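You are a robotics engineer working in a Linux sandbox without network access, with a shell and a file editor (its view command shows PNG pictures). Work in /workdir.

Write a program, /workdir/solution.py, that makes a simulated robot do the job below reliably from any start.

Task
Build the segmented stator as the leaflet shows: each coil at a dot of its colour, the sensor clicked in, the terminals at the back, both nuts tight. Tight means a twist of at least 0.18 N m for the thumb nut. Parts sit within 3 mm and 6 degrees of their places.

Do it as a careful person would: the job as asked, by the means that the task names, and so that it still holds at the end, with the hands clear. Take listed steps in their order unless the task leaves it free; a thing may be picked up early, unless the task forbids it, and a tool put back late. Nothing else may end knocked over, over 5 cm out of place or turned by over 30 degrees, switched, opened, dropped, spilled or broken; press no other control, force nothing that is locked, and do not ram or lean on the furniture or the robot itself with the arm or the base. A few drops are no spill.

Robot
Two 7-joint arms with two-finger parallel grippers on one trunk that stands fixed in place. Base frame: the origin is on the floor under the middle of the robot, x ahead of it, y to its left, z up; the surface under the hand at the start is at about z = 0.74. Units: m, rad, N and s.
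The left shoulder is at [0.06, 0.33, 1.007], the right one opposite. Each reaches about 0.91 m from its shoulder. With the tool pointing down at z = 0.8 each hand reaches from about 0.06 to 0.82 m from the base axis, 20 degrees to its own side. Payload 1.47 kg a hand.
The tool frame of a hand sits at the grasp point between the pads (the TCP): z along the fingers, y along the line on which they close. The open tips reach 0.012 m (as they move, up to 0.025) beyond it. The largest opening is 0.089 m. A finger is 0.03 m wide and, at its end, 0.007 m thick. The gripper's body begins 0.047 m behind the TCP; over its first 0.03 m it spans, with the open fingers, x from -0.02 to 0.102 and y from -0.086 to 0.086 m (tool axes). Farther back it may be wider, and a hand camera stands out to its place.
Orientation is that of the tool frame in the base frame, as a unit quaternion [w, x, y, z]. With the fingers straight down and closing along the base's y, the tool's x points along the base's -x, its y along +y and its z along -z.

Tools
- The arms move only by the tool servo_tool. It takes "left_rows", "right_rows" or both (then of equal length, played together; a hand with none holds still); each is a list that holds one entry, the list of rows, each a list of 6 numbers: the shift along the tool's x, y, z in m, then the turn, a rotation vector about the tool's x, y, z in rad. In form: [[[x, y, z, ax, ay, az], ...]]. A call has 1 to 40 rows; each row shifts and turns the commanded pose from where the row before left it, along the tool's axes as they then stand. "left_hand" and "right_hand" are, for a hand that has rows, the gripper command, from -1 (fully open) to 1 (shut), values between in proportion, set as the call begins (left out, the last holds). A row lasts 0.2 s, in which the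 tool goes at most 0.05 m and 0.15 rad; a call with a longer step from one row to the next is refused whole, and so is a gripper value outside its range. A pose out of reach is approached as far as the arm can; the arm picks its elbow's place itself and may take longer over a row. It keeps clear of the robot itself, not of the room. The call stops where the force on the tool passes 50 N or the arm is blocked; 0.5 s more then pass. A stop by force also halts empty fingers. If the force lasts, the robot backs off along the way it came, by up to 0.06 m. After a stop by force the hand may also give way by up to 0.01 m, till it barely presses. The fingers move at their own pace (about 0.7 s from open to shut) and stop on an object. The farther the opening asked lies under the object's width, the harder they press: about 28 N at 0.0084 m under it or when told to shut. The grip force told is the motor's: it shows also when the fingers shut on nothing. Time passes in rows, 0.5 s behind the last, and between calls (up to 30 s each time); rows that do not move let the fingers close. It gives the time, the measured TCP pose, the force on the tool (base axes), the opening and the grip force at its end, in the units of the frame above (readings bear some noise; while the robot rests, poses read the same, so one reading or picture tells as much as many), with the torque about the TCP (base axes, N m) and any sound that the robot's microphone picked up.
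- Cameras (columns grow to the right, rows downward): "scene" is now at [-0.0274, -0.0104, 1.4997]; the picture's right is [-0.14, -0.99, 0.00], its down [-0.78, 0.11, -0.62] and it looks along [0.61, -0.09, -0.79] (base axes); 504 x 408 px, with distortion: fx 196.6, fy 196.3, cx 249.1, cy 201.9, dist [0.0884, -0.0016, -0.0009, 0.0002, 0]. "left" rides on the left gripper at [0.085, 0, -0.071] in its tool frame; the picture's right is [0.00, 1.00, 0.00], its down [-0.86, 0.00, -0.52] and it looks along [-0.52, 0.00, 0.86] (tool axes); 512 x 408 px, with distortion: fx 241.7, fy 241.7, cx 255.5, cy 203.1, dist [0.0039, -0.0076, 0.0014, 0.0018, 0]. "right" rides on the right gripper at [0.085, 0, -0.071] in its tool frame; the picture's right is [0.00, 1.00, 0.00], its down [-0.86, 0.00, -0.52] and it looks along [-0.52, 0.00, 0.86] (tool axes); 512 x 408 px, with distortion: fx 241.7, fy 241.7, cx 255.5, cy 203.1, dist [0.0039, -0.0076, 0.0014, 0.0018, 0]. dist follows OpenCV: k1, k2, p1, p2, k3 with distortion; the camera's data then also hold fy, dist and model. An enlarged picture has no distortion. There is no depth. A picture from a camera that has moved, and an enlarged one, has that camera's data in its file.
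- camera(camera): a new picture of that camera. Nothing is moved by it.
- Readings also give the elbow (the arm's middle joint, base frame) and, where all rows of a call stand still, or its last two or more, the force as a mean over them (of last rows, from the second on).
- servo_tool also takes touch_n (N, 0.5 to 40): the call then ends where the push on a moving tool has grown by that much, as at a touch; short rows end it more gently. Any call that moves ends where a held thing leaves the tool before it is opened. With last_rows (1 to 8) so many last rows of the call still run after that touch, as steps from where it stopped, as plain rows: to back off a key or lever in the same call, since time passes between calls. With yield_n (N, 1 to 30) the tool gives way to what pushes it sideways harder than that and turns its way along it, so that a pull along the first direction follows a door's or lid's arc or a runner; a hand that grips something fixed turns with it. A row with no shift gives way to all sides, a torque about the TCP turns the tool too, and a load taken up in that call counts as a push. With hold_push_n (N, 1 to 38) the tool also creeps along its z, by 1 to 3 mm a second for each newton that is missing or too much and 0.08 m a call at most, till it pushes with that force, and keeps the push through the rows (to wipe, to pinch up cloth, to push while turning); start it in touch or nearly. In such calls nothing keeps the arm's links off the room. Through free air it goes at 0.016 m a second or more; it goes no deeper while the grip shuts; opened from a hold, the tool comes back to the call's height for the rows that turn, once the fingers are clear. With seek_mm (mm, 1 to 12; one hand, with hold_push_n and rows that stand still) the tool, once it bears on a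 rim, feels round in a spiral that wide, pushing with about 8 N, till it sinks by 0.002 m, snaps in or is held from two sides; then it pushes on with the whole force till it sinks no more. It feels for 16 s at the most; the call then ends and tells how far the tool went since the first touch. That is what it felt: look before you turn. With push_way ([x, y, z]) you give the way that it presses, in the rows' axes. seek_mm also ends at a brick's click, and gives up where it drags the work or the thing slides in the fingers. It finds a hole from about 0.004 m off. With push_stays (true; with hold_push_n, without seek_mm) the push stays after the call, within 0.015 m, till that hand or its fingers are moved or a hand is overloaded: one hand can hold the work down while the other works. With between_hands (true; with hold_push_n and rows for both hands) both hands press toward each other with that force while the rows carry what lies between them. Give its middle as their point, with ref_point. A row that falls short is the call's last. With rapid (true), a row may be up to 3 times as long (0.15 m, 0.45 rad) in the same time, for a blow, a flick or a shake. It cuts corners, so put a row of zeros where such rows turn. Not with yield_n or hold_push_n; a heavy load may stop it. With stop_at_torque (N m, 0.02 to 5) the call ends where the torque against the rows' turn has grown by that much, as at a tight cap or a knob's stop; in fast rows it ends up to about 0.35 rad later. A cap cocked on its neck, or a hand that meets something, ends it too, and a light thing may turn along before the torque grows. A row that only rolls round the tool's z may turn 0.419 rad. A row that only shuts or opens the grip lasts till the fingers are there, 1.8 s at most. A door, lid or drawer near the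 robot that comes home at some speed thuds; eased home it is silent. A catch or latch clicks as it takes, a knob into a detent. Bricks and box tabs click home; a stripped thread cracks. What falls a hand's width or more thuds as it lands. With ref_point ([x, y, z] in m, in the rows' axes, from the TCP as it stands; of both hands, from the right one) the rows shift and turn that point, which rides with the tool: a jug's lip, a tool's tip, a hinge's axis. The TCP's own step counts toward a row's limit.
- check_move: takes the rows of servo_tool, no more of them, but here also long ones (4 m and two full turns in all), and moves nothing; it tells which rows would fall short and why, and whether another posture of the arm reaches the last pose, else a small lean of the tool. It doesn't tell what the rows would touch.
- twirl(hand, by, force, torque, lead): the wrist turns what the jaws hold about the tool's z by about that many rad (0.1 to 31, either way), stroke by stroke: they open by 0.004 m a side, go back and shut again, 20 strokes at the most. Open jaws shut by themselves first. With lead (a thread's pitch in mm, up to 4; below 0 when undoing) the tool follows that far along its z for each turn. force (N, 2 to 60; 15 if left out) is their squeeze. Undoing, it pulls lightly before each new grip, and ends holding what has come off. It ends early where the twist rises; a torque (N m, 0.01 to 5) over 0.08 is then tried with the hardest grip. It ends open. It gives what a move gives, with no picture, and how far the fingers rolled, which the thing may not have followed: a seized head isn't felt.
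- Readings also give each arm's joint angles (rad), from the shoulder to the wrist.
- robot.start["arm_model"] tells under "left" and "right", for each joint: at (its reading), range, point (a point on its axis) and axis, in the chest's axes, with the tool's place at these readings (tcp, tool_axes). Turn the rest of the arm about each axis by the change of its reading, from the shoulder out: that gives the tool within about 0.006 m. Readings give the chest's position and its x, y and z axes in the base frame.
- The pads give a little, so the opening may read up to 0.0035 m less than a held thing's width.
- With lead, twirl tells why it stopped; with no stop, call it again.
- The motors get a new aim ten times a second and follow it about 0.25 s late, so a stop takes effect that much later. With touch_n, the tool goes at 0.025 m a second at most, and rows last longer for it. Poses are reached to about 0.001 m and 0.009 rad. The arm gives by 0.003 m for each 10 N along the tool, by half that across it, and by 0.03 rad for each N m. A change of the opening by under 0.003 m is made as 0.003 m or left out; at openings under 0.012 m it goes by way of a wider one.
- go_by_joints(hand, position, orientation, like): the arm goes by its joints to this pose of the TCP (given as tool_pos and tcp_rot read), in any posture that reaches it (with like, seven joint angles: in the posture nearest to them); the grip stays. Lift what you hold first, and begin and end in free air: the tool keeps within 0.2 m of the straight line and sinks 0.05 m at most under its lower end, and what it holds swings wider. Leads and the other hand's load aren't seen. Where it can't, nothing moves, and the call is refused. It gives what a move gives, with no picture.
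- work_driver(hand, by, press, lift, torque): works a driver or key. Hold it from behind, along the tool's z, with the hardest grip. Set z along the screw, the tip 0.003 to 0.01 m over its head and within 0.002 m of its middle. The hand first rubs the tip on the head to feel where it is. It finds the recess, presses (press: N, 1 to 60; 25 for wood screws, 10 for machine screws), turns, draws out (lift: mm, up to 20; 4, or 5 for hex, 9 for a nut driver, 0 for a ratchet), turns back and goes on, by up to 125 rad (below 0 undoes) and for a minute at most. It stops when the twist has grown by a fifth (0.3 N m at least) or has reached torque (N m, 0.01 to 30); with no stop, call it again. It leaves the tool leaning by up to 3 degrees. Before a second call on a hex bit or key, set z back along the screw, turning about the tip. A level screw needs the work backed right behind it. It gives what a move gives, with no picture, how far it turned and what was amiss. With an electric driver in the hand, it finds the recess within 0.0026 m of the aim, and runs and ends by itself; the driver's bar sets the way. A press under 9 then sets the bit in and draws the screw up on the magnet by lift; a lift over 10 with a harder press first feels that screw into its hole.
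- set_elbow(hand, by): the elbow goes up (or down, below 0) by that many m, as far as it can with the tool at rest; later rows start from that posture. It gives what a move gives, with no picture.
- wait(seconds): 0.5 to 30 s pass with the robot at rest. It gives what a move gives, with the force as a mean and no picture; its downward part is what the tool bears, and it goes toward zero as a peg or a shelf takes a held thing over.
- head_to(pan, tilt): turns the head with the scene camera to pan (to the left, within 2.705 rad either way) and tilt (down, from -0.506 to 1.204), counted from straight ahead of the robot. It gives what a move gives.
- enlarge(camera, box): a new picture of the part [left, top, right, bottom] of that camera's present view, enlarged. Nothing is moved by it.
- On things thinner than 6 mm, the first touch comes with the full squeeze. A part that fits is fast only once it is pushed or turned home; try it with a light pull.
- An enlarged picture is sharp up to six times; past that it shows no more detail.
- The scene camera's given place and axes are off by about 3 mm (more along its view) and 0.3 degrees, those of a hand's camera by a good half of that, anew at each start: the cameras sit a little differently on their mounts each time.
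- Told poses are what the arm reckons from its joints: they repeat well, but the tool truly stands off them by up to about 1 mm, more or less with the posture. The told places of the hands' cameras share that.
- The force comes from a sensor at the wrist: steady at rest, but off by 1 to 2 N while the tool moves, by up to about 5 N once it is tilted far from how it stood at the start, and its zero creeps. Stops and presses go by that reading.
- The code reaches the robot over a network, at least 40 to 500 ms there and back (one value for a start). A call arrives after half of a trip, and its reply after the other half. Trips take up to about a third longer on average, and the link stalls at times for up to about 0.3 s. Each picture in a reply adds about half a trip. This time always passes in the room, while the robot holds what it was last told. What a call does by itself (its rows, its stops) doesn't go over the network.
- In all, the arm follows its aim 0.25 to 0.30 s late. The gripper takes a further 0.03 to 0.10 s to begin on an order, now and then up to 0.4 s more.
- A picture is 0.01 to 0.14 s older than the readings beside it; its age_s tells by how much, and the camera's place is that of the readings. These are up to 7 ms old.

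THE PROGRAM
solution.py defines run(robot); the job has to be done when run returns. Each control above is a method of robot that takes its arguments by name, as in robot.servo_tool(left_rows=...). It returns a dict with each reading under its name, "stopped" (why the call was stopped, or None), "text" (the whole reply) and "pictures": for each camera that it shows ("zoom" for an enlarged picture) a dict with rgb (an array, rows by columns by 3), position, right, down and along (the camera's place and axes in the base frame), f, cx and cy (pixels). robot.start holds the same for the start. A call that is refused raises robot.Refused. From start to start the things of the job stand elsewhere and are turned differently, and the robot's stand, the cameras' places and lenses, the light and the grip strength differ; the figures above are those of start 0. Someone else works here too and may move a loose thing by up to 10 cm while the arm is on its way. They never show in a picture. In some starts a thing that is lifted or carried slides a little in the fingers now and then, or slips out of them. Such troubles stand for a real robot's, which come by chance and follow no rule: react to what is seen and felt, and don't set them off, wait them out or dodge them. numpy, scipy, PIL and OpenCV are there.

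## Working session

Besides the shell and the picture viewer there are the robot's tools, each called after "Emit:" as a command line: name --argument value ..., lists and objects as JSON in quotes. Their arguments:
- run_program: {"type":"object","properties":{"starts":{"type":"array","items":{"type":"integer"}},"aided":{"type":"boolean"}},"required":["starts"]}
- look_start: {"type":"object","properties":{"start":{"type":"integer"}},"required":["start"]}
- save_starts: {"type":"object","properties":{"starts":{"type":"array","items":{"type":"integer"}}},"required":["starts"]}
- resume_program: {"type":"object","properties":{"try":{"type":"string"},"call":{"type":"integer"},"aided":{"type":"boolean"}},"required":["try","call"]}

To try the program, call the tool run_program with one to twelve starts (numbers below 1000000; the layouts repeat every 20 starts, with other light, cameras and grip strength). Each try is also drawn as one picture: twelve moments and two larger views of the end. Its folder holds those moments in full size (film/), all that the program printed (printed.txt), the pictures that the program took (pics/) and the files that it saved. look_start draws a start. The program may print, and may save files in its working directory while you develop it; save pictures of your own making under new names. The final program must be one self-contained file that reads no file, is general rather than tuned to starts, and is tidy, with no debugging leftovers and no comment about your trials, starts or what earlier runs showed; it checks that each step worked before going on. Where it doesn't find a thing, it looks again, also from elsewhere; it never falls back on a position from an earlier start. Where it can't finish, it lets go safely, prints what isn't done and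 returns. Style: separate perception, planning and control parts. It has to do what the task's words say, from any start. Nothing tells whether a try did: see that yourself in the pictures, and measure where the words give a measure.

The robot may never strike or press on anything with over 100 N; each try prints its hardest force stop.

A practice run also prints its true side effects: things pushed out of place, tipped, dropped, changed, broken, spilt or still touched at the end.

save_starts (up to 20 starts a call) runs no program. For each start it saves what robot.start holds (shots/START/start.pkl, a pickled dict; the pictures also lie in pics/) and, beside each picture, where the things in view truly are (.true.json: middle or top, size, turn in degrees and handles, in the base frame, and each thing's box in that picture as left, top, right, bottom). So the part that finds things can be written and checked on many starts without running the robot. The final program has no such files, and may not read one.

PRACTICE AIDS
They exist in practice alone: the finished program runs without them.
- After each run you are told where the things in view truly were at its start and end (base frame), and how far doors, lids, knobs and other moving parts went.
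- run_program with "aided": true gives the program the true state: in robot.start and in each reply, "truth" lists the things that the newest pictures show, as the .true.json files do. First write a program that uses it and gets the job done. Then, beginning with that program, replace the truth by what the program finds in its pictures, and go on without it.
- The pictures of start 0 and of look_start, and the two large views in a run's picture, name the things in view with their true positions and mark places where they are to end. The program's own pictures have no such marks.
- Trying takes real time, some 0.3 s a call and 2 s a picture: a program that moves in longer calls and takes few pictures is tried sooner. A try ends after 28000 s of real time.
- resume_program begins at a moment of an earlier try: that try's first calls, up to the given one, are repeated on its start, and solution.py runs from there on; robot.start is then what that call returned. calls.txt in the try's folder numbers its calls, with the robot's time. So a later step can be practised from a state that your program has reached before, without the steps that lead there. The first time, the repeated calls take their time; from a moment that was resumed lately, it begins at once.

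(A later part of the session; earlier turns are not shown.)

```bash
cd /workdir && cat src/a_head.py src/b_shapes.py
```

```text
"""Builds the segmented stator of the leaflet with two arms.

The file has five parts: shapes of the things, perception, planning, control
and the steps of the job. Lengths are in m, angles in rad, forces in N. A pose
is a 4 x 4 matrix in the base frame, and `a_in_b` is the pose of a in b's frame.
"""
import itertools
from dataclasses import dataclass, replace
from functools import cached_property, lru_cache, partial

import cv2
import numpy as np
from scipy import ndimage
from scipy.optimize import least_squares
from scipy.spatial import ConvexHull, KDTree
from scipy.spatial.transform import Rotation

MM = 0.001
DEG = np.pi / 180
X, Y, UP = np.eye(3)
norm = np.linalg.norm
inv = np.linalg.inv


class Trouble(Exception):
    """A step did not work; the text says what was seen or felt."""


def pose(place=(0, 0, 0), turn=(0, 0, 0)):
    """Pose from a place and a rotation vector or matrix."""
    matrix = np.eye(4)
    turn = np.asarray(turn, float)
    matrix[:3, :3] = turn if turn.ndim == 2 else cv2.Rodrigues(turn)[0]
    matrix[:3, 3] = place
    return matrix


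def shift(x=0.0, y=0.0, z=0.0):
    return pose((x, y, z))


def spin(x=0.0, y=0.0, z=0.0):
    return pose(turn=(x, y, z))


def level(place, yaw=0.0):
    return pose(place, (0, 0, yaw))


def raised(frame, height):
    return shift(z=height) @ frame


def carry(frame, points):
    return np.asarray(points, float) @ frame[:3, :3].T + frame[:3, 3]


def turn_of(frame):
    return Rotation.from_matrix(frame[:3, :3]).as_rotvec()


def yaw_of(frame):
    return np.arctan2(frame[1, 0] - frame[0, 1], frame[0, 0] + frame[1, 1])


def tilt_of(frame):
    return np.arccos(np.clip(frame[2, 2], -1, 1))


def unit(vector):
    return vector / np.maximum(norm(vector, axis=-1, keepdims=True), 1e-12)


def wrap(angle):
    return (angle + np.pi) % (2 * np.pi) - np.pi


def apart(a, b):
    """Level distance between two poses."""
    return norm(a[:2, 3] - b[:2, 3])


def heading(angle):
    return np.array([np.cos(angle), np.sin(angle), 0.0])


def all_round(step):
    return np.arange(0, 2 * np.pi - 1e-6, step)


def pointing(way):
    """A turn that brings z to a way."""
    return spin(z=np.arctan2(way[1], way[0])) @ spin(y=np.arctan2(norm(way[:2]), way[2]))


def tilts(step, widest):
    """Turns that bring z to all ways up to an angle from straight up, about a step apart."""
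    return [spin(z=yaw) @ spin(y=tilt) for tilt in np.arange(0, widest + 1e-6, step)
            for yaw in all_round(2 * np.pi / max(1, round(2 * np.pi * np.sin(tilt) / step)))]


def circle(radius, z=0.0, count=48, centre=(0, 0), start=0.0, end=2 * np.pi):
    angles = start + (end - start) * (np.arange(count) + 0.5) / count
    return np.c_[centre[0] + radius * np.cos(angles), centre[1] + radius * np.sin(angles), np.full(count, z)]


def lattice(*axes):
    return np.stack(np.meshgrid(*axes, indexing="ij"), -1).reshape(-1, len(axes)).astype(float)


DOWN = spin(y=np.pi)


# =============================================================================
# Shapes of the things and of the hand
# =============================================================================

class Shape:
    """Convex solids, points on their surfaces, and the edges and the skin that a picture can show.

    An edge point is a row of 12 numbers: its place, the edge's way and the
    normals of the two faces that meet there. `roughness` is how far a true
    edge may lie from it. A point of the skin is a place and a normal.
    """

    def __init__(self, roughness=0.35 * MM):
        self.roughness = roughness
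        self.solids = []
        self.points = np.zeros((0, 3))
        self.edges = np.zeros((0, 12))
        self.skin = np.zeros((0, 6))

    def add_points(self, points):
        points = np.vstack([self.points, points])
        self.points = points[np.unique(np.round(points / (1.5 * MM)), axis=0, return_index=True)[1]]
        return self

    def solid(self, corners, spacing=None, joint=np.zeros(3)):
        """Adds a convex solid; with a spacing, it is looked for. Its face toward `joint` sits flush on another solid."""
        hull = ConvexHull(corners)
        self.solids.append(planes_of(corners))
        points, rows = [corners[hull.vertices]], [self.edges]
        for face, neighbours in enumerate(hull.neighbors):
            for other in neighbours[neighbours > face]:
                first, second = sorted(hull.equations[[face, other], :3], key=lambda normal: normal @ joint)
                a, b = corners[np.intersect1d(hull.simplices[face], hull.simplices[other])]
                points.append(np.linspace(a, b, int(norm(b - a) / (3 * MM)) + 2))
                if spacing and first @ second < 0.9999:
                    second = unit(0.1 * joint - first) if second @ joint > 0.99 else second
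                    count = int(round(norm(b - a) / spacing + 0.2))
                    for along in (np.arange(count) + 0.5) / max(count, 1):
                        rows.append(np.r_[a + along * (b - a), unit(b - a), first, second][None])
        self.edges = np.vstack(rows)
        if spacing:
            self.skin = np.vstack([self.skin, skin_of(hull)])
        return self.add_points(np.vstack(points))

    def wall(self, line, low, high, inward=False):
        """Adds the edges of an upright wall along a line that runs to the left round the thing."""
        ways = unit(np.gradient(line, axis=0, edge_order=2))
        sides = np.cross(ways, UP) * (-1 if inward else 1)
        for z, face in ((high, UP), (low, -UP)):
            places = np.c_[line[:, :2], np.full(len(line), z)]
            self.edges = np.vstack([self.edges, np.c_[places, ways, np.tile(face, (len(line), 1)), sides]])
            self.add_points(places)
        return self

    @cached_property
    def hull(self):
        return planes_of(self.points)

    def lowest(self, frame):
        return carry(frame, self.points)[:, 2].min()


def planes_of(corners):
    return np.unique(ConvexHull(corners).equations.round(6), axis=0)


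def skin_of(hull):
    """Places and normals on a hull, evenly scattered."""
    triangles, random = hull.points[hull.simplices], np.random.default_rng(0)
    areas = np.cumsum(norm(np.cross(triangles[:, 1] - triangles[:, 0], triangles[:, 2] - triangles[:, 0]), axis=1)) / 2
    faces = np.searchsorted(areas, np.arange(0, areas[-1], 2 * MM ** 2))
    return np.c_[np.einsum("ni,nij->nj", random.dirichlet((1, 1, 1), len(faces)), triangles[faces]), hull.equations[faces, :3]]


def prism(outline, *heights):
    return np.array([(x, y, z) for z in heights for x, y in outline], float)


def lathe(*profile, centre=(0, 0), count=32):
    return np.vstack([circle(radius, z, count, centre) for radius, z in profile])


def mirrored(*half):
    return list(half) + [(x, -y) for x, y in half if y]


# The housing's frame is in the middle of its rim, x toward the back.
ROUGH_TABLE_Z = 0.74
RIM_HEIGHT = 48 * MM
DOT_RADIUS, DOT_SIZE = 56.7 * MM, 3 * MM
SLOT_ANGLES = (15 + 30 * np.arange(12)) * DEG
PLATE_TOP, MANDREL_TOP = -36 * MM, -12 * MM
STUD_RADIUS, STUD_TOP = 66 * MM, 52 * MM
SOCKET = np.array([-69.3, 0.0, 0.0]) * MM

# A coil's frame is in its middle, x toward its wide back.
COIL_HALF, COIL_LENGTH, COIL_RADIUS = 26 * MM, 24 * MM, 39.5 * MM

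# A ring's frame is in the middle of its top, with the ears on y.
RING_OUTER, RING_INNER = 55.8 * MM, 38.05 * MM
RING_THICKNESS = {"black": 5 * MM, "red": 5 * MM, "yellow": 5 * MM, "blue": 5 * MM, "grey": 6 * MM}
RING_TOPS = dict(zip(RING_THICKNESS, PLATE_TOP + 2 * COIL_HALF + np.cumsum(list(RING_THICKNESS.values()))))
TERMINALS = {"red": 30 * DEG, "yellow": 0.0, "blue": -30 * DEG}

# The frames of the nut and the sensor are in the middle of what is gripped, z up.
NUT_RADIUS, NUT_HALF, NUT_HUB, NUT_FOOT = 12.8 * MM, 5 * MM, 6.5 * MM, 11 * MM
THREAD_PITCH, THREAD_START = 1 * MM, STUD_TOP + NUT_FOOT - 4.2 * MM
SENSOR_RADIUS, SENSOR_HALF, SENSOR_TIP = 6.9 * MM, 10.75 * MM, 28 * MM
PIN_CORNERS = lathe((1.9 * MM, -SENSOR_TIP), (1.9 * MM, -SENSOR_HALF), count=12)
POST_RADIUS, POST_HEIGHT = 7 * MM, 24 * MM


def housing_shape():
    """The housing on its plate, and the leaflet's stand behind it."""
    shape = Shape()
    shape.add_points(lattice(np.arange(-86, 87, 4) * MM, np.arange(-86, 87, 4) * MM, [PLATE_TOP]))
    shape.add_points(lattice([190], np.arange(-160, 161, 6), np.arange(-48, 200, 6)) * MM)
    shape.add_points(lathe(*[(r * MM, 0) for r in (52, 56, 60)], *[(61 * MM, -z * MM) for z in range(4, 40, 4)], count=120))
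    shape.add_points(lathe(*[(r * MM, MANDREL_TOP) for r in range(3, 28, 4)], count=48))
    for angle in all_round(30 * DEG):
        ends = [radius * heading(angle + side * 15 * DEG)[:2] for radius in (54 * MM, 61 * MM) for side in (-1, 1)]
        shape.solid(prism(ends, PLATE_TOP, 0))
    shape.solid(lathe((8.7 * MM, PLATE_TOP), (8.7 * MM, 0), centre=SOCKET, count=16))
    for centre in ((0, STUD_RADIUS), (0, -STUD_RADIUS)):
        shape.solid(lathe((8 * MM, PLATE_TOP), (8 * MM, 0), centre=centre, count=16))
        shape.solid(lathe((3.2 * MM, 0), (3.2 * MM, STUD_TOP), centre=centre, count=12))
    for centre in lattice([-78 * MM, 78 * MM], [-78 * MM, 78 * MM]):
        shape.add_points(circle(4.5 * MM, PLATE_TOP + 4 * MM, 8, centre))
    return shape


def coil_shape():
    """Painted caps, flanges and a label round the bare shoe, yoke and winding."""
    shoe = mirrored((-12.0, 6.4), (-9.85, 6.85))
    shoe_end = mirrored((-11.2, 5.9), (-9.85, 6.1))
    yoke = mirrored((4.95, 11.7), (10.3, 13.1), (11.6, 6.5), (12.0, 0))
    yoke_end = mirrored((5.25, 10.9), (9.8, 12.3), (10.8, 6.3), (11.2, 0))
    shape = Shape()
    for wide, narrow in ((shoe, shoe_end), (yoke, yoke_end)):
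        shape.solid(np.vstack([prism(wide, 17.3, 25.2), prism(narrow, 26)]) * MM, 1.2 * MM, -UP)
        shape.solid(np.vstack([prism(wide, -19, -25.2), prism(narrow, -26)]) * MM, 1.2 * MM, UP)
        shape.solid(prism(wide, -19, 17.3) * MM)
    for flange in (mirrored((-9.85, 6.9), (-9.0, 7.2)), mirrored((4.05, 10.45), (4.95, 10.75))):
        shape.solid(prism(flange, -25.6, 25.6) * MM, 2 * MM)
    shape.solid(prism(mirrored((-6.5, 5.45), (1.5, 7.55)), 24.7, 25.2) * MM, 1.2 * MM)
    winding, winding_end = mirrored((-8.3, 6.2), (3.9, 9.2)), mirrored((-8.3, 3.5), (3.9, 5.5))
    return shape.solid(np.vstack([prism(winding, -20, 20), prism(winding_end, -24, 24)]) * MM)


def hoop_shape():
    """A ring without its ears."""
    return Shape().wall(circle(RING_OUTER, 0, 72), -5 * MM, 0).wall(circle(RING_INNER, 0, 60), -5 * MM, 0, inward=True)


def with_ears(shape, wall):
    for side in (-1, 1):
        centre = (0, side * STUD_RADIUS)
        shape.wall(circle(9.35 * MM, 0, 26, centre, side * np.pi / 2 - 2.0, side * np.pi / 2 + 2.0), *wall)
        shape.wall(circle(3.9 * MM, 0, 16, centre), *wall, inward=True)
    return shape


def lug_angles(colour):
    """Where a ring has its ears and its terminal."""
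    return np.sort([-90 * DEG, 90 * DEG] + ([TERMINALS[colour]] if colour in TERMINALS else []))


def ring_shape(colour):
    wall = (0.2 * MM - RING_THICKNESS[colour], -0.6 * MM)
    shape, lugs = Shape().wall(circle(RING_INNER, 0, 60), *wall, inward=True), lug_angles(colour)
    for start, end in zip(lugs, [*lugs[1:], lugs[0] + 2 * np.pi]):
        shape.wall(circle(RING_OUTER, 0, int((end - start) / 0.06), (0, 0), start + 0.19, end - 0.19), *wall)
    shape.add_points(lathe((43 * MM, 0), (49 * MM, 0), (RING_OUTER, 0), count=90))
    if colour in TERMINALS:
        centre = STUD_RADIUS * heading(TERMINALS[colour])
        shape.solid(lathe((7.2 * MM, wall[0]), (7.2 * MM, wall[1]), centre=centre, count=16))
        shape.solid(lathe((5.3 * MM, 0), (5.3 * MM, 13 * MM), centre=centre, count=16))
        shape.solid(lathe((3.5 * MM, 0), (3.5 * MM, 24 * MM), centre=centre, count=8))
    return with_ears(shape, wall)


def nut_shape():
    shape = Shape(0.55 * MM).solid(lathe((NUT_RADIUS, -NUT_HALF), (NUT_RADIUS, NUT_HALF), count=96), 0.9 * MM)
    shape.solid(lathe((NUT_HUB, -NUT_FOOT), (NUT_HUB, -NUT_HALF), count=24), 1.5 * MM)
    return shape.wall(circle(3.3 * MM, 0, 32), -NUT_FOOT, NUT_HALF, inward=True)


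def sensor_shape():
    radius, half = SENSOR_RADIUS, SENSOR_HALF
    body = lathe((radius - MM, -half), (radius, MM - half), (radius, half - MM), (radius - MM, half))
    return Shape().solid(body, 1.2 * MM).solid(PIN_CORNERS)


def finger_reach(width):
    """How far the finger tips stand beyond the TCP at an opening."""
    return np.sqrt((55 * MM) ** 2 - (width / 2 - 9 * MM) ** 2) - 29.85 * MM


@dataclass
class HandShape:
    """The hand in the tool frame; its last solid is the camera."""
    corners: np.ndarray
    points: np.ndarray
    solids: list


@lru_cache(maxsize=None)
def hand_shape(width):
    half, tip = width / 2 / MM, finger_reach(width) / MM
    finger = [lattice((-15, 15), (half, half + 7), (tip - 43, tip)),
              lattice((-8, 8), (half + 7, half + 13.5), (tip - 50, tip - 6)),
              lattice((-15, 15), (half + 3, half + 19), (tip - 72, tip - 39)),
              np.vstack([lattice((-10, 10), (half + 7, half + 19), (tip - 42,)),
                         lattice((-10, 10), (half + 7, min(half + 54, 87)), (tip - 66, tip - 80))])]
    body = [np.vstack([lattice((-24, 24), (-54, 54), (-47,)), lattice((-38, 38), (-56, 56), (-150,))]),
            lattice((-45, 45), (-45, 45), (-340, -150)),
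            lattice((64, 104), (-19, 19), (-125, -66))]
    parts = [corners * (1, side, 1) * MM for corners in finger for side in (1, -1)] + [corners * MM for corners in body]
    points = np.vstack([np.linspace(corners[:, None], corners, 5).reshape(-1, 3) for corners in parts])
    return HandShape(np.vstack(parts), points, [planes_of(corners) for corners in parts])


@dataclass(eq=False)
class Grasp:
    """The tool's pose in a thing's frame, the width there and its cost.

    `fitting` tells whether the thing can be fitted in this grasp, and `spare`
    how far short of their place the fingers may stop and still hold it.
    """
    tool: np.ndarray
    width: float
    cost: float
    fitting: bool
    spare: float


def pinch(tips, way, across, width, cost=0.0, fitting=True, spare=2.8 * MM):
    """Both grasps that bring the middle of the finger tips to a point."""
    way = unit(np.asarray(way, float))
    tool = pose(np.asarray(tips) - way * finger_reach(width), np.c_[np.cross(across, way), across, way])
    return [Grasp(tool @ spin(z=roll), width, cost, fitting, spare) for roll in (0, np.pi)]


def leaning(side, angle):
    """The way of a hand that comes from a thing's top and leans toward a side."""
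    return -np.cos(angle) * UP - np.sin(angle) * np.asarray(side, float)


def cornered(corner, way, side):
    """Where the middle of leaning finger tips is when their corner on a side is at a point."""
    return corner - 15 * MM * unit(np.round(side - (side @ way) * way, 9))


def coil_grasps():
    """From the top to fit it, from a flank to stand it up, end to end to roll it over, and by the flanks for want of room."""
    grasps = []
    for aside in (0, 3, -3, 6, -6):
        grasps += pinch((0, aside * MM, COIL_HALF - 9 * MM), -UP, X, COIL_LENGTH, abs(aside) / 10)
    for flank, (twist, depth) in itertools.product((1, -1), ((8, 5.4), (0, 2.2))):
        across, side = heading(-flank * twist * DEG), flank * heading((90 - flank * twist) * DEG)
        for lean, height in itertools.product((45, 55, 35, 20, 70, 90, 110, 125, 135, 160), (4, 15, -8)):
            way = leaning(side, lean * DEG)
            cost = 5 + abs(lean % 90 - 45) / 30 * (lean != 90) + abs(height - 2) / 15 + (depth < 3)
            grasps += pinch(cornered((height * UP - depth * side) * MM, way, -side), way, across, COIL_LENGTH, cost, False, 1.5 * MM)
    for angle, depth, aside in itertools.product(all_round(15 * DEG) + 7.5 * DEG, (7, 2, -2.5), (0, 5, -5)):
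        way = heading(angle)
        grasps += pinch((depth * way + aside * np.cross(UP, way)) * MM, way, UP, 2 * COIL_HALF, 6 + (7 - depth) / 6 + abs(aside) / 8, False)
    for way, tips, width in ((X, 10.5, 26), (X, 4, 20.5), (X, -3, 16), (-X, -2, 26)):
        for lean, height in itertools.product((90, 70, 110), (0, 10, -10)):
            tilted = leaning(-way, lean * DEG)
            corner = (tips * X + height * UP) * MM
            grasps += pinch(cornered(corner, tilted, way), tilted, Y, width * MM, 10 + abs(lean - 90) / 10 + abs(height) / 10, False)
    return grasps


def ring_grasps(colour):
    grasps = []
    width = RING_OUTER - np.sqrt(RING_INNER ** 2 - (15 * MM) ** 2)
    for angle in all_round(15 * DEG):
        out, along = heading(angle), heading(angle + np.pi / 2)
        if np.abs(wrap(angle - lug_angles(colour))).min() > 29 * DEG:
            middle = (RING_OUTER - width / 2) * out
            for depth in (5.0, 4.2):
                grasps += pinch(middle - depth * MM * UP, -UP, out, width, 5.0 - depth, spare=(depth - 3.3) * MM)
            for side, lean in itertools.product((along, -along), (25, 50)):
                way = leaning(side, lean * DEG)
                grasps += pinch(cornered(middle + 4 * MM * side - 11 * MM * UP, way, -UP), way, out, width - MM, 6 + lean / 25, False)
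    return grasps


def nut_grasps():
    """From the top to fit it, leaning to stand it up or turn it over, and for want of room off its middle, by its faces or its hub."""
    grasps, width = [], 2 * NUT_RADIUS
    for angle, depth in itertools.product(all_round(30 * DEG)[:6], (4, 0)):
        grasps += pinch(-depth * MM * UP, -UP, heading(angle), width, (4 - depth) / 4)
    for angle in all_round(30 * DEG):
        side, across = heading(angle), heading(angle + np.pi / 2)
        for lean, aside in itertools.product((0, 20, 45, 90, 180), (0, 11)):
            way = leaning(side, lean * DEG)
            grasps += pinch(3 * MM * way + aside * MM * np.cross(way, across), way, across, width, 6 + lean / 60 + aside / 6, False)
        for lean, cost in ((110, 8), (120, 9)):
            way = leaning(side, lean * DEG)
            grasps += pinch(cornered((3.6 * UP - 2.5 * side) * MM, way, UP), way, across, width, cost, False, 1.5 * MM)
        grasps += pinch(7.5 * MM * side, -side, UP, 2 * NUT_HALF, 10, False, 1.5 * MM)
        for aside in (0, 11):
            grasps += pinch(aside * MM * side - (NUT_HALF + MM) * UP, UP, across, 2 * NUT_HUB, 11, False, 1.5 * MM)
    return grasps


def sensor_grasps():
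    """From the top to fit it, from the pin's end if it stands on its head, and from the side that is up if it lies."""
    grasps = []
    for angle, lean in itertools.product(all_round(30 * DEG), (135, 180)):
        way = leaning(heading(angle), lean * DEG)
        grasps += pinch(-2 * MM * UP, way, heading(angle + np.pi / 2), 2 * SENSOR_RADIUS, 9, False)
    for angle in all_round(30 * DEG)[:6]:
        grasps += pinch(-2 * MM * UP, -UP, heading(angle), 2 * SENSOR_RADIUS)
    for lean, along, depth in itertools.product((45, 55, 35, 90, 135), (2, -3, 7, -8, 12), (5.4, 3.5)):
        way = leaning(X, lean * DEG)
        corner = np.array([-depth, 0, along]) * MM
        tips = corner if lean == 90 else cornered(corner, way, -X)
        cost = 1 + abs(lean - 45) / 15 + abs(along - 2) / 5 + (5.4 - depth) / 2
        grasps += pinch(tips, way, Y, 2 * SENSOR_RADIUS, cost, lean < 60 and abs(along - 2) < 6)
    for along in (19, -19):
        grasps += pinch(np.array([-5.4, 0, along]) * MM, -X, Y, 2 * SENSOR_RADIUS, 9, False)
    return grasps + pinch(np.array([-5.0, 0, -28]) * MM, -X, Y, 4 * MM, 10, False)


@dataclass(eq=False)
class Kind:
    """A sort of part.

    `rests` are the turns in which it can lie, from the handiest one on, and
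    `heart` is the middle of its paint.
    """
    name: str
    paint: str
    shape: Shape
    grasps: list
    rests: list
    count: int = 1
    heart: tuple = (0, 0, 0)
    round: bool = False
    hollow: bool = False

    @cached_property
    def size(self):
        return norm(self.shape.points, axis=1).max()

    def resting(self, rest, place, yaw):
        """Its pose on a level surface at a place."""
        return level(np.asarray(place) - self.shape.lowest(rest) * UP, yaw) @ rest


def make_kinds():
    on_side = [spin(x=side * np.pi / 2) @ spin(z=side * 16.3 * DEG) for side in (1, -1)] + [spin(y=np.pi / 2)]
    coil, grasps = coil_shape(), coil_grasps()
    coils = {colour: Kind(f"{colour} coil", colour, coil, grasps, [np.eye(4)] + on_side, 4, (MM, 0, 23 * MM))
             for colour in ("red", "yellow", "blue")}
    rings = {colour: Kind(f"{colour} ring", colour, ring_shape(colour), ring_grasps(colour), [np.eye(4)], hollow=True)
             for colour in RING_THICKNESS}
    sensor = Kind("sensor", "green", sensor_shape(), sensor_grasps(), [spin(y=-np.pi / 2), np.eye(4)], round=True)
    nut = Kind("thumb nut", "brass", nut_shape(), nut_grasps(), [spin(y=-a * DEG) for a in (0, 43, 65, 75, 90, 180)], 2, round=True)
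    return coils, rings, sensor, nut


COILS, RINGS, SENSOR, NUT = make_kinds()
HOUSING, PIN = housing_shape(), Shape().solid(PIN_CORNERS, MM)
HOOP, EARS = hoop_shape(), with_ears(Shape(), (-5 * MM, -0.6 * MM))
POST = Shape().solid(lathe((POST_RADIUS, -POST_HEIGHT), (POST_RADIUS, 0), count=16), 2 * MM)
```

```bash
cd /workdir && cat src/d_find.py
```

```text
def contrast(views, shape, paint, frame, shifts=np.zeros((1, 3))):
    """Of a pose's shifts, the one whose outline lies best on the views' edges, with its score from 0 to 1."""
    scores = np.zeros(len(shifts))
    for view in views:
        _, pixels, across = outline(view, shape, frame, paint not in PAINTS)
        if len(pixels) < 12:
            continue
        thin = slice(None, None, 1 + len(pixels) // 200)
        offsets = view.project(frame[:3, 3] + shifts) - view.project(frame[:3, 3])
        middles, image = pixels[thin] + offsets[:, None], view.field(paint)
        reach = max(1.0, 0.8 * MM / view.pixel_size(frame[:3, 3]))
        drop = sample(image, middles - reach * across[thin]) - sample(image, middles + reach * across[thin])
        drop = drop if paint in PAINTS else norm(drop, axis=-1)
        scores += np.tanh(drop / 25).mean(axis=1) / len(views)
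    return scores.max(), shift(*shifts[scores.argmax()]) @ frame


def overlap(views, shape, paint, frame, shifts=np.zeros((1, 3))):
    """Of a pose's shifts, the one whose skin covers most of the views' paint and least else, with that area as its score."""
    scores = np.zeros(len(shifts))
    for view in views:
        eye = carry(inv(frame), view.eye)
        places, normals = shape.skin[:, :3], shape.skin[:, 3:]
        slants = np.sum(unit(eye - places) * normals, axis=1)
        seen = np.flatnonzero(slants > 0.1)
        seen = seen[~hidden_by(shape.solids, eye, places[seen] + 0.1 * MM * normals[seen])]
        offsets = view.project(frame[:3, 3] + shifts) - view.project(frame[:3, 3])
        scores += sample(view.mask(paint), view.project(carry(frame, places[seen])) + offsets[:, None]) @ slants[seen]
    return max(scores.max(), 0.0), shift(*shifts[scores.argmax()]) @ frame


def best_fit(views, kind, frames, shifts, slack, tries=3, measure=contrast):
    """The best fit that grows from any of several guesses."""
    ranked = sorted((measure(views, kind.shape, kind.paint, frame, shifts) for frame in frames), key=lambda guess: -guess[0])
    fits = [refine(views, kind.shape, kind.paint, frame, slack, 2 * MM) for _, frame in ranked[:tries]]
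    return max(fits, key=lambda fit: fit.support * measure(views, kind.shape, kind.paint, fit.frame)[0])


def commonest_paint(colours, paints, least=0.5):
    shares = {paint: painted(colours[None], paint).mean() for paint in paints}
    paint = max(shares, key=shares.get)
    return paint if shares[paint] > least else None


def dot_places(housing):
    return carry(housing, circle(DOT_RADIUS, 0, 12))


def find_housing(view, near, half=0.39, step=1.5 * MM):
    """The housing by its ring of twelve dots, its yaw known up to a twelfth of a turn; or None."""
    plan = view.map(level(near[:3, 3]), half, step)
    logs = np.log(plan.rgb + 0.15 * np.median(view.rgb) + 1)
    tints = np.uint8(np.clip(128 + 100 * (logs - logs.mean(axis=2, keepdims=True)), 0, 255))
    spots = norm(np.float32(tints) - cv2.medianBlur(tints, int(7 * MM / step) * 2 + 1), axis=2)
    spots = cv2.GaussianBlur(np.clip(spots / 12 - 0.3, 0, 1), (0, 0), 1.5 * MM / step)
    found = []
    for yaw in np.arange(-15, 15, 1.5) * DEG:
        points = carry(spin(z=yaw - 7.5 * DEG), circle(DOT_RADIUS, 0, 24))
        score = plan.filtered(spots, points, np.resize([-2.0, 2.0], 24))
        found += [(height, level(place, yaw)) for place, height in plan.peaks(score, 0.43, 0.05)[:1]]
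    return max(found, key=lambda each: each[0])[1] if found else None


def face_back(views, housings):
    """The turn by whole slots that puts the sensor's socket at the front of the housing's frame."""
    def socket_score(view, frame):
        hole, boss = (view.colours(carry(frame, circle(radius, 0, 12, SOCKET))).mean(axis=1) for radius in (0.7 * MM, 5.5 * MM))
        return np.percentile(boss, 20) - hole.mean()
    turns = [spin(z=slots * 30 * DEG) for slots in range(-2, 3)]
    return max(turns, key=lambda turn: sum(socket_score(view, frame @ turn) for view, frame in zip(views, housings)))


def table_gains(view, housing):
    """The gains that give the bench round the housing its known colour."""
    points = carry(housing, lathe(*[(radius, -RIM_HEIGHT) for radius in np.arange(0.125, 0.17, 0.005)], count=90))
    colours = sample(view.raw, view.project(points[view.shows(points)]))
    logs = np.log(colours + 5)
    tints = logs - 0.8 * logs.mean(axis=1, keepdims=True)
    alike = norm(tints[:, None] - tints[None], axis=-1) < 0.04
    warm = tints[:, 0] - tints[:, 2] > np.percentile(tints[:, 0] - tints[:, 2], 35)
    return TABLE_COLOUR / np.median(colours[alike[(alike.sum(axis=1) * warm).argmax()]], axis=0)


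def read_dots(views, housings):
    """The colour of each slot's dot."""
    colours = [view.colours(dot_places(frame)[:, None] + circle(MM, 0, 6)) for view, frame in zip(views, housings)]
    dots = [commonest_paint(each, COILS, 0.25) for each in np.concatenate(colours, axis=1)]
    if any(dots.count(paint) != kind.count for paint, kind in COILS.items()):
        raise Trouble(f"the dots read as {dots}")
    return dots


def dot_pixels(view, housing, paints):
    """The slots whose dots a view shows whole, and the pixels of their middles."""
    found = {}
    for slot, (centre, paint) in enumerate(zip(dot_places(housing), paints)):
        border = centre + circle(DOT_SIZE, 0, 20)
        if not view.shows(border).all():
            continue
        pixels, middle, size = view.project(border), view.project(centre), view.pixel_size(centre)
        across, offset = unit(pixels - middle), np.zeros(2)
        for reach in (2.5 * MM, 1.5 * MM, MM):
            gap, sharpness = find_edges(view, paint, pixels + offset, across, max(2.5, reach / size))
            terms, sharp = np.c_[across, np.ones(len(gap))], sharpness > 15
            change = np.linalg.lstsq(terms[sharp], gap[sharp], rcond=None)[0]
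            offset += change[:2]
        if sharp.mean() > 0.9 and np.std(gap - terms @ change) * size < 0.25 * MM and abs(change[2]) * size < 0.6 * MM:
            found[slot] = middle + offset
    return found


def fit_housing(sightings, housing, slack, camera_slack=None):
    """Fits the housing's place and yaw, and with a slack for it the camera's mounting, to views of the dots.

    Gives the housing's pose, the camera's correction and the misfit that is left, in m.
    """
    def unpack(numbers):
        frame = level(housing[:3, 3] + numbers[:3], yaw_of(housing) + numbers[3])
        return frame, pose(numbers[4:7], numbers[7:]) if camera_slack is not None else np.eye(4)

    def misfits(numbers):
        frame, correction = unpack(numbers)
        places = dot_places(frame)
        return np.concatenate([(view.project(places[slot], view.camera @ correction) - pixel) * view.pixel_size(places[slot])
                               for view, pixels in sightings for slot, pixel in pixels.items()])

    slacks = np.r_[slack, camera_slack if camera_slack is not None else []]

    def residuals(numbers):
        gaps = misfits(numbers) / (0.25 * MM)
        return np.r_[gaps / (1 + (gaps / 3) ** 2) ** 0.25, numbers / slacks]

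    numbers = least_squares(residuals, np.zeros(len(slacks)), x_scale=np.minimum(slacks, 0.01)).x
    return *unpack(numbers), np.sqrt(np.mean(misfits(numbers) ** 2))


@dataclass(eq=False)
class Thing:
    """A loose part where it was last seen, and how often it has been tried there."""
    kind: Kind
    frame: np.ndarray
    support: float
    tries: int = 0

    @property
    def points(self):
        return carry(self.frame, self.kind.shape.points)


def upright_first(kind, frame):
    """A round thing's pose with its x as far up as it goes, the side from which it is gripped."""
    return frame @ spin(z=np.arctan2(frame[2, 1], frame[2, 0])) if kind.round else frame


def fit_ring_near(views, kind, guess, widest_turn=15 * DEG):
    """Draws a ring's hoop onto the views, turns it in its own plane until its ears lie on those seen, and fits the whole."""
    slack = [0.01, 0.01, 0.01, 0.15, 0.15, 0.15]
    for reach in (7 * MM, 4 * MM):
        guess = refine(views, HOOP, kind.paint, guess, slack, reach).frame
    turns = [guess @ spin(z=yaw) for yaw in np.arange(-widest_turn, widest_turn, DEG)]
    return refine(views, kind.shape, kind.paint, max(turns, key=lambda turned: contrast(views, EARS, kind.paint, turned)[0]), slack, 2 * MM)


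def paint_share(views, points, paint):
    """The share of some points that the views show in a paint."""
    shown = np.concatenate([painted(view.colours(points[None]), paint)[0][view.shows(points)] for view in views])
    return shown.mean() if len(shown) > 8 else 0.3


def terminal_seen(views, kind, frame):
    """How much of a ring's paint the views show where its terminal belongs, from 0 to 1."""
    sleeve = lathe((4.5 * MM, 0), (3 * MM, 5 * MM), centre=STUD_RADIUS * heading(TERMINALS[kind.paint]), count=10)
    return paint_share(views, carry(frame, sleeve), kind.paint)


def bore_seen(views, frame):
    """How much darker than the brass round it the views show the place where a nut has the mouth of its bore."""
    score = 0.0
    for view in views:
        facing = unit(carry(inv(frame), view.eye))[2]
        mouth, rim = (carry(frame, circle(radius, NUT_HALF if facing > 0 else -NUT_FOOT, 16)) for radius in (2.2 * MM, 4.6 * MM))
        if view.shows(rim).all():
            score += abs(facing) * np.log((view.colours(rim).mean() + 5) / (view.colours(mouth).mean() + 5))
    return score


def sighted(views, kind, fit):
    """The thing that a fit shows. The sensor's pin, a nut's bore and a ring's terminal tell which way round they lie."""
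    frame = fit.frame
    if kind is NUT and abs(frame[2, 2]) > 0.5:
        frame = max(frame, frame @ spin(x=np.pi), key=lambda each: bore_seen(views, each))
    if kind is SENSOR and abs(frame[2, 2]) < 0.7:
        frame = max(frame, frame @ spin(x=np.pi), key=lambda each: contrast(views, PIN, "colour", each)[0])
    if kind.paint in TERMINALS and kind.hollow:
        frame = max(frame, frame @ spin(z=np.pi), key=lambda each: terminal_seen(views, kind, each))
    return Thing(kind, upright_first(kind, frame), fit.support)


def ring_guesses(view, paint, plane, half=0.39, step=1.5 * MM):
    """Where a ring may lie in a plane, by its two circles and the paint between them: scores and poses."""
    plan = view.map(plane, half, step)
    band = circle((RING_OUTER + RING_INNER) / 2)
    seen = np.maximum(plan.filtered(1.0, band), 0.7)
    filled = plan.filtered(painted(plan.rgb, paint), band) / seen
    if filled.max() < 0.5:
        return []
    along_x, along_y = cv2.Sobel(plan.rgb, -1, 0, 1) / 8, cv2.Sobel(plan.rgb, -1, 1, 0) / 8
    doubled = np.sum((along_x + 1j * along_y) ** 2, axis=2)
    doubled /= np.abs(doubled) + 12
    parts = [cv2.GaussianBlur(np.float32(part), (0, 0), 1.2) for part in (doubled.real, doubled.imag)]
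    scores = []
    for radius in (RING_OUTER, RING_INNER):
        points = circle(radius, 0, 180)
        twice = 2 * np.arctan2(points[:, 1], points[:, 0])
        scores.append(plan.filtered(parts[0], points, np.cos(twice)) + plan.filtered(parts[1], points, np.sin(twice)))
    score = np.minimum(*scores) / seen * filled * (filled > 0.5)
    return [(height, pose(place, plane[:3, :3])) for place, height in plan.peaks(score, 0.17, 0.06)]


def fit_ring_to(views, kind, guess):
    """The ring that grows from a guess of its plane and middle."""
    return sighted(views, kind, fit_ring_near(views, kind, guess, 90 * DEG))


def find_flat_rings(view, kind, table_z):
    guesses = ring_guesses(view, kind.paint, view.ahead(table_z + 14 * MM))
    return [fit_ring_to([view], kind, guess) for _, guess in guesses[:3]]


def find_leaning_ring(views, kind, centre, half, widest):
    """The likeliest ring round a point of the bench that leans by up to an angle, or None."""
    guesses = []
    for turn in tilts(10 * DEG, widest):
        slope = np.sin(tilt_of(turn))
        facing = sorted(views, key=lambda view: -unit(view.eye - centre) @ turn[:3, 2])[:2]
        offsets = np.arange(0.012 - 0.7 * half * slope, 0.11 + 0.7 * half * slope, 0.02)
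        for view, offset in itertools.product(facing, offsets):
            guesses += [(score, guess) for score, guess in ring_guesses(view, kind.paint, level(centre) @ turn @ shift(z=offset), half, 2.5 * MM)
                        if -0.015 < guess[2, 3] - centre[2] - RING_OUTER * slope < 0.11]
    chosen = []
    for _, guess in sorted(guesses, key=lambda each: -each[0]):
        if len(chosen) < 12 and all(norm(guess[:3, 2] - other[:3, 2]) > 0.2 or norm((guess - other)[:3, 3]) > 0.012 for other in chosen):
            chosen.append(guess)
    return max((fit_ring_to(views, kind, guess) for guess in chosen), key=lambda thing: thing.support, default=None)


def find_small(view, kind, floor_z, rests, known):
    """Coils, nuts or the sensor by their paint, leaving out what belongs to things that are known."""
    plan = view.map(view.ahead(floor_z + carry(kind.resting(rests[0], (0, 0, 0), 0), kind.heart)[2]))
    density = cv2.GaussianBlur(np.float32(painted(plan.rgb, kind.paint) & plan.seen), (0, 0), 4.5 * MM / plan.step)
    span = np.arange(-8, 8.1, 1.0) * MM
    taken = [view.project(points) for points in known]
    things = []
    for place, _ in plan.peaks(density, 0.25, 0.02)[:24]:
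        pixel, size = view.project(place), view.pixel_size(place)
        if any(norm(pixels - pixel, axis=1).min() * size < 4 * MM for pixels in taken):
            continue
        guesses = []
        for rest in rests:
            endless = kind.round and abs(rest[2, 2]) > 0.99
            for yaw in [0.0] if endless else all_round(15 * DEG):
                frame = kind.resting(rest, (0, 0, floor_z), yaw)
                heart = carry(frame, kind.heart)
                guesses.append(shift(*(view.on_level(pixel, heart[2]) - heart)) @ frame)
        fit = best_fit([view], kind, guesses, lattice(span, span, [0]), [5 * MM, 5 * MM, 2 * MM, 0.04, 0.04, 0.2])
        things.append(sighted([view], kind, fit))
        if fit.support > 0.6:
            taken.append(view.project(things[-1].points))
    return things


def paint_spots(views, paint, centre, half, known):
    """Places over a point of the bench where the views agree on a paint that is not that of the known points; the densest first."""
    step, layers, places = 2 * MM, [], []
    for z in np.arange(0, 0.11, step):
        plans = [view.map(level(centre + z * UP), half, step) for view in views]
        votes, voters = sum(painted(plan.rgb, paint) & plan.seen for plan in plans), sum(plan.seen for plan in plans)
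        layers.append((votes > 1) * 0.3 ** (voters - votes))
        places.append(plans[0].places)
    agreed, places = np.array(layers), np.array(places)
    cells = places[agreed > 0]
    fresh = sum((KDTree(view.project(known)).query(view.project(cells))[0] * view.pixel_size(cells) > 4 * MM)
                & painted(view.colours(cells[:, None]), paint)[:, 0] for view in views) if len(cells) else 0
    agreed[agreed > 0] *= fresh > 1
    density = ndimage.gaussian_filter(agreed, 5 * MM / step, mode="constant")
    summits = (density > 0.05) & (density == ndimage.maximum_filter(density, 9))
    return places[summits][np.argsort(-density[summits])]


def find_fallen_small(views, kind, spots):
    """A coil, a nut or the sensor that has its heart at one of the first spots of its paint, however it lies."""
    guesses = []
    for spot in spots[:2]:
        if kind.round:
            turns = tilts(20 * DEG, np.pi)
        else:
            ways = [spot - other for other in spots[:8] if 34 * MM < norm(spot - other) < 56 * MM]
            turns = [turn @ spin(z=roll) for turn in [*map(pointing, ways), *tilts(25 * DEG, 50 * DEG)] for roll in all_round(20 * DEG)]
        guesses += [shift(*(spot - carry(turn, kind.heart))) @ turn for turn in turns]
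    span = np.arange(-8, 8.1, 2) * MM
    slack = [5 * MM] * 3 + [0.2] * 3
    frame = best_fit(views, kind, guesses, lattice(span, span, span * 1.25 - 3 * MM), slack, 12, overlap).frame
    return sighted(views, kind, best_fit(views, kind, [frame, frame @ spin(x=np.pi)], np.zeros((1, 3)), slack, 2, overlap))


def locate(views, thing):
    """A thing's exact pose from close views, starting from where it was seen."""
    kind, frame = thing.kind, thing.frame
    span = np.arange(-5, 5.1, 0.7) * MM
    shifts = lattice(span, span, [0])
    if kind.hollow:
        return fit_ring_near(views, kind, frame)
    turns = [frame[:3, :3]]
    fit = best_fit(views, kind, [frame], shifts, [5 * MM, 5 * MM, 2 * MM, 0.1, 0.1, 0.2])
    if fit.support > 0.75 and not kind.round:
        return fit
    if kind.round:
        turns += [(spin(z=yaw) @ rest)[:3, :3] for rest in kind.rests for yaw in all_round(30 * DEG)[:1 if abs(rest[2, 2]) > 0.99 else None]]
    pixel = views[-1].project(frame[:3, 3])
    guesses = [pose(views[-1].on_level(pixel, frame[2, 3] + rise), turn) for turn in turns for rise in (0, 4 * MM, -4 * MM, 8 * MM)]
    fit = max(fit, best_fit(views, kind, guesses, shifts, [5 * MM] * 3 + [0.2] * 3, 5), key=lambda each: each.support)
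    if kind is SENSOR and abs(tilt_of(fit.frame) - 90 * DEG) < 5 * DEG:
        lying = shift(*fit.frame[:3, 3]) @ pointing(fit.frame[:3, 2] * (1, 1, 0))
        return refine(views, kind.shape, kind.paint, lying, [2 * MM] * 3 + [1e-4, 1e-4, 0.05], 2 * MM)
    return fit


def locate_held(view, kind, expected):
    """A held thing's pose; it may have slid along the pads or turned between them, and a ring may have been levered up."""
    if kind.hollow:
        fit = fit_ring_near([view], kind, expected)
    else:
        fit = refine([view], kind.shape, kind.paint, expected, [1.5 * MM] * 3 + [0.02] * 3, 2 * MM)
    if fit.support > 0.7:
        return fit
    pads, slack = view.tool @ shift(z=20 * MM), [4 * MM] * 3 + [0.1] * 3
    slid = [shift(*view.tool[:3, 2] * slide) @ expected for slide in (0, 3 * MM, 6 * MM)]
    turns = lattice(np.arange(-15, 16, 3) if kind.hollow else [0], np.arange(-30, 31, 3)) * DEG
    turned = [pads @ spin(*turn) @ inv(pads) @ guess for turn in turns for guess in slid]
    shifts = np.arange(-10, 10.1, 0.7)[:, None] * MM * view.tool[:3, 0]
    others = [refine([view], kind.shape, kind.paint, guess, slack, 2 * MM) for guess in slid[1:]]
    other = max(*others, best_fit([view], kind, turned, shifts, slack), key=lambda each: each.support)
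    other = fit_ring_near([view], kind, other.frame) if kind.hollow else other
    return other if other.support > fit.support + 0.12 else fit


def confirm_held_sensor(view, expected):
    """One picture does not tell the held sensor's tilt, so the end that faces the camera only bears out its expected pose."""
    fit = locate_held(view, SENSOR, expected)
    end = SENSOR_HALF * UP * (1 if unit(carry(inv(expected), view.eye))[2] > 0.5 else -1)
    gap = norm(view.project(carry(fit.frame, end)) - view.project(carry(expected, end))) * view.pixel_size(expected[:3, 3])
    return Fit(expected, fit.support * (gap < 2.5 * MM))


def locate_on_stud(view, expected):
    """A nut's pose on its stud, where only its height is in doubt."""
    slack = [0.4 * MM, 0.4 * MM, 3 * MM] + [0.001] * 3
    return max((refine([view], NUT.shape, NUT.paint, raised(expected, rise), slack) for rise in (0, 2.5 * MM, -2.5 * MM)),
               key=lambda fit: fit.support)


def find_post(views, table_z, near):
    """The sensor's holder, a grey post with a dark hole, if it stands near a place."""
    scores = []
    for view in views:
        plan = view.map(level((*near[:2], table_z + POST_HEIGHT)), 0.06, 0.5 * MM)
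        grey = np.log(plan.rgb.min(axis=2) + 10)
        sectors = [plan.filtered(grey, circle(5 * MM, 0, 5, (0, 0), angle, angle + np.pi / 3)) for angle in all_round(np.pi / 3)]
        dark = np.log(plan.rgb.max(axis=2) + 10)
        scores.append(cv2.dilate(np.min(sectors, axis=0) - plan.filtered(dark, circle(MM, 0, 8)), np.ones((5, 5))))
    summits = plan.peaks(cv2.GaussianBlur(np.min(scores, axis=0), (0, 0), 2), 0.4, 0.02)
    return level(summits[0][0]) if summits else None


CELL = 5 * MM


class Bench:
    """What is known of the bench: the housing, the parts in it, the loose things, free places and grasps that missed."""

    def __init__(self):
        self.housing = None
        self.dots = []
        self.seated = []
        self.things = []
        self.vacated = []
        self.misses = []
        self.post = None
        self.cells = lattice(0.1 + CELL * np.arange(170), -0.9 + CELL * np.arange(320), [0]).reshape(170, 320, 3)
        self.bare = np.zeros(self.cells.shape[:2], bool)

    @property
    def table_z(self):
        return ROUGH_TABLE_Z if self.housing is None else self.housing[2, 3] - RIM_HEIGHT

    def parts(self, without=None):
        """The kind and pose of each part, in the housing or loose."""
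        seated = [(kind, self.housing @ frame) for kind, frame in self.seated]
        return seated + [(thing.kind, thing.frame) for thing in self.things if thing is not without]

    def obstacles(self, without=None):
        shapes = [(HOUSING, self.housing)] + [(kind.shape, frame) for kind, frame in self.parts(without)]
        shapes += [] if self.post is None else [(POST, self.post)]
        return np.vstack([carry(frame, shape.points) for shape, frame in shapes])

    def cells_of(self, points):
        """The index of the cells under some points."""
        cells = np.round((points[:, :2] - self.cells[0, 0, :2]) / CELL).astype(int)
        return tuple(np.clip(cells, 0, np.array(self.bare.shape) - 1).T)

    def heights(self, without=None):
        """For each cell, the height of what is known to stand on it."""
        points, heights = self.obstacles(without), np.zeros(self.bare.shape)
        np.maximum.at(heights, self.cells_of(points), np.maximum(points[:, 2] - self.table_z, MM))
        return heights

    def screens(self, near, without=None):
        """The solids round a place that may hide a thing there."""
        solids = [(planes, self.housing) for planes in HOUSING.solids]
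        solids += [(kind.shape.hull, frame) for kind, frame in self.parts(without) if not kind.hollow]
        return [planes @ inv(frame) for planes, frame in solids if norm(frame[:2, 3] - near[:2]) < 0.15]

    def painted_points(self, paint):
        """The points of all that is known to have a paint, or one that may be taken for it."""
        alike = ("yellow", "brass") if paint in ("yellow", "brass") else (paint,)
        return np.vstack([dot_places(self.housing)] + [carry(frame, kind.shape.points) for kind, frame in self.parts() if kind.paint in alike])

    def loose(self, kind):
        return [thing for thing in self.things if thing.kind is kind]

    def missing(self, kind):
        return kind.count - sum(each is kind for each, _ in self.parts())

    def settled(self, kind, frame):
        """A pose as seen, but not sunk into the bench."""
        return raised(frame, max(0.0, self.table_z - kind.shape.lowest(frame)))

    def forget(self, thing):
        self.things = [each for each in self.things if each is not thing]

    def take(self, thing):
        """Notes that a thing has left its place, which is one to put things down at if it lay well there."""
        self.forget(thing)
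        level_and_low = tilt_of(thing.frame) * thing.kind.size < 3 * MM and thing.points[:, 2].min() < self.table_z + 0.02
        if level_and_low and apart(thing.frame, self.housing) > 0.14:
            self.vacated.append(thing)

    def add(self, thing, least=0.55):
        """Keeps a sighting if it is good, in place of a poorer one of the same thing or of one too many."""
        seated = [self.housing @ frame for kind, frame in self.seated if kind is thing.kind]
        if thing.support < least or any(norm((frame - thing.frame)[:3, 3]) < 0.012 for frame in seated):
            return
        rivals = [each for each in self.loose(thing.kind) if norm((each.frame - thing.frame)[:3, 3]) < 0.015]
        if not rivals and self.missing(thing.kind) <= 0:
            rivals = self.loose(thing.kind)
            if not rivals:
                return
        if rivals:
            weakest = min(rivals, key=lambda each: each.support)
            if weakest.support >= thing.support:
                return
            self.forget(weakest)
        self.things.append(replace(thing, frame=self.settled(thing.kind, thing.frame)))

    def search(self, view):
        """Adds the things that a view from above shows lying in a usual way."""
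        for kind in RINGS.values():
            for thing in find_flat_rings(view, kind, self.table_z):
                if apart(thing.frame, self.housing) > 0.02:
                    self.add(thing)
        for kind in (*COILS.values(), SENSOR, NUT):
            built = carry(self.housing, HOUSING.points[norm(HOUSING.points[:, :2], axis=1) < 0.062])
            known = [built] + [thing.points for thing in self.things if thing.kind is not kind]
            for thing in find_small(view, kind, self.table_z + 3 * MM, kind.rests if kind.round else kind.rests[:1], known):
                self.add(thing)

    def check(self, views, centre, half):
        """Forgets the things round a point that the views no longer show in their places, and gives their kinds."""
        gone = []
        for thing in [thing for thing in self.things if norm(thing.frame[:2, 3] - centre[:2]) < half]:
            fits = [refine([view], thing.kind.shape, thing.kind.paint, thing.frame, [MM] * 3 + [0.02] * 3, 2 * MM)
                    for view in views if view.shows(thing.points).mean() > 0.8]
            log("check", thing.kind.name, thing.frame, np.array([fit.support for fit in fits]))
            if len(fits) > 1 and max(fit.support for fit in fits) < 0.6:
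                self.forget(thing)
                gone.append(thing.kind)
        return gone

    def note_bare(self, view):
        places = (self.cells + self.table_z * UP).reshape(-1, 3)
        seen = view.shows(places, 4 * MM) & (norm(places[:, :2] - view.eye[:2], axis=1) < 0.35)
        shades = np.log((view.colours(places[seen]) + 5) / (TABLE_COLOUR + 5))
        self.bare.reshape(-1)[seen] = (np.ptp(shades, axis=1) < 0.12) & (np.abs(shades.mean(axis=1)) < 0.4)
```

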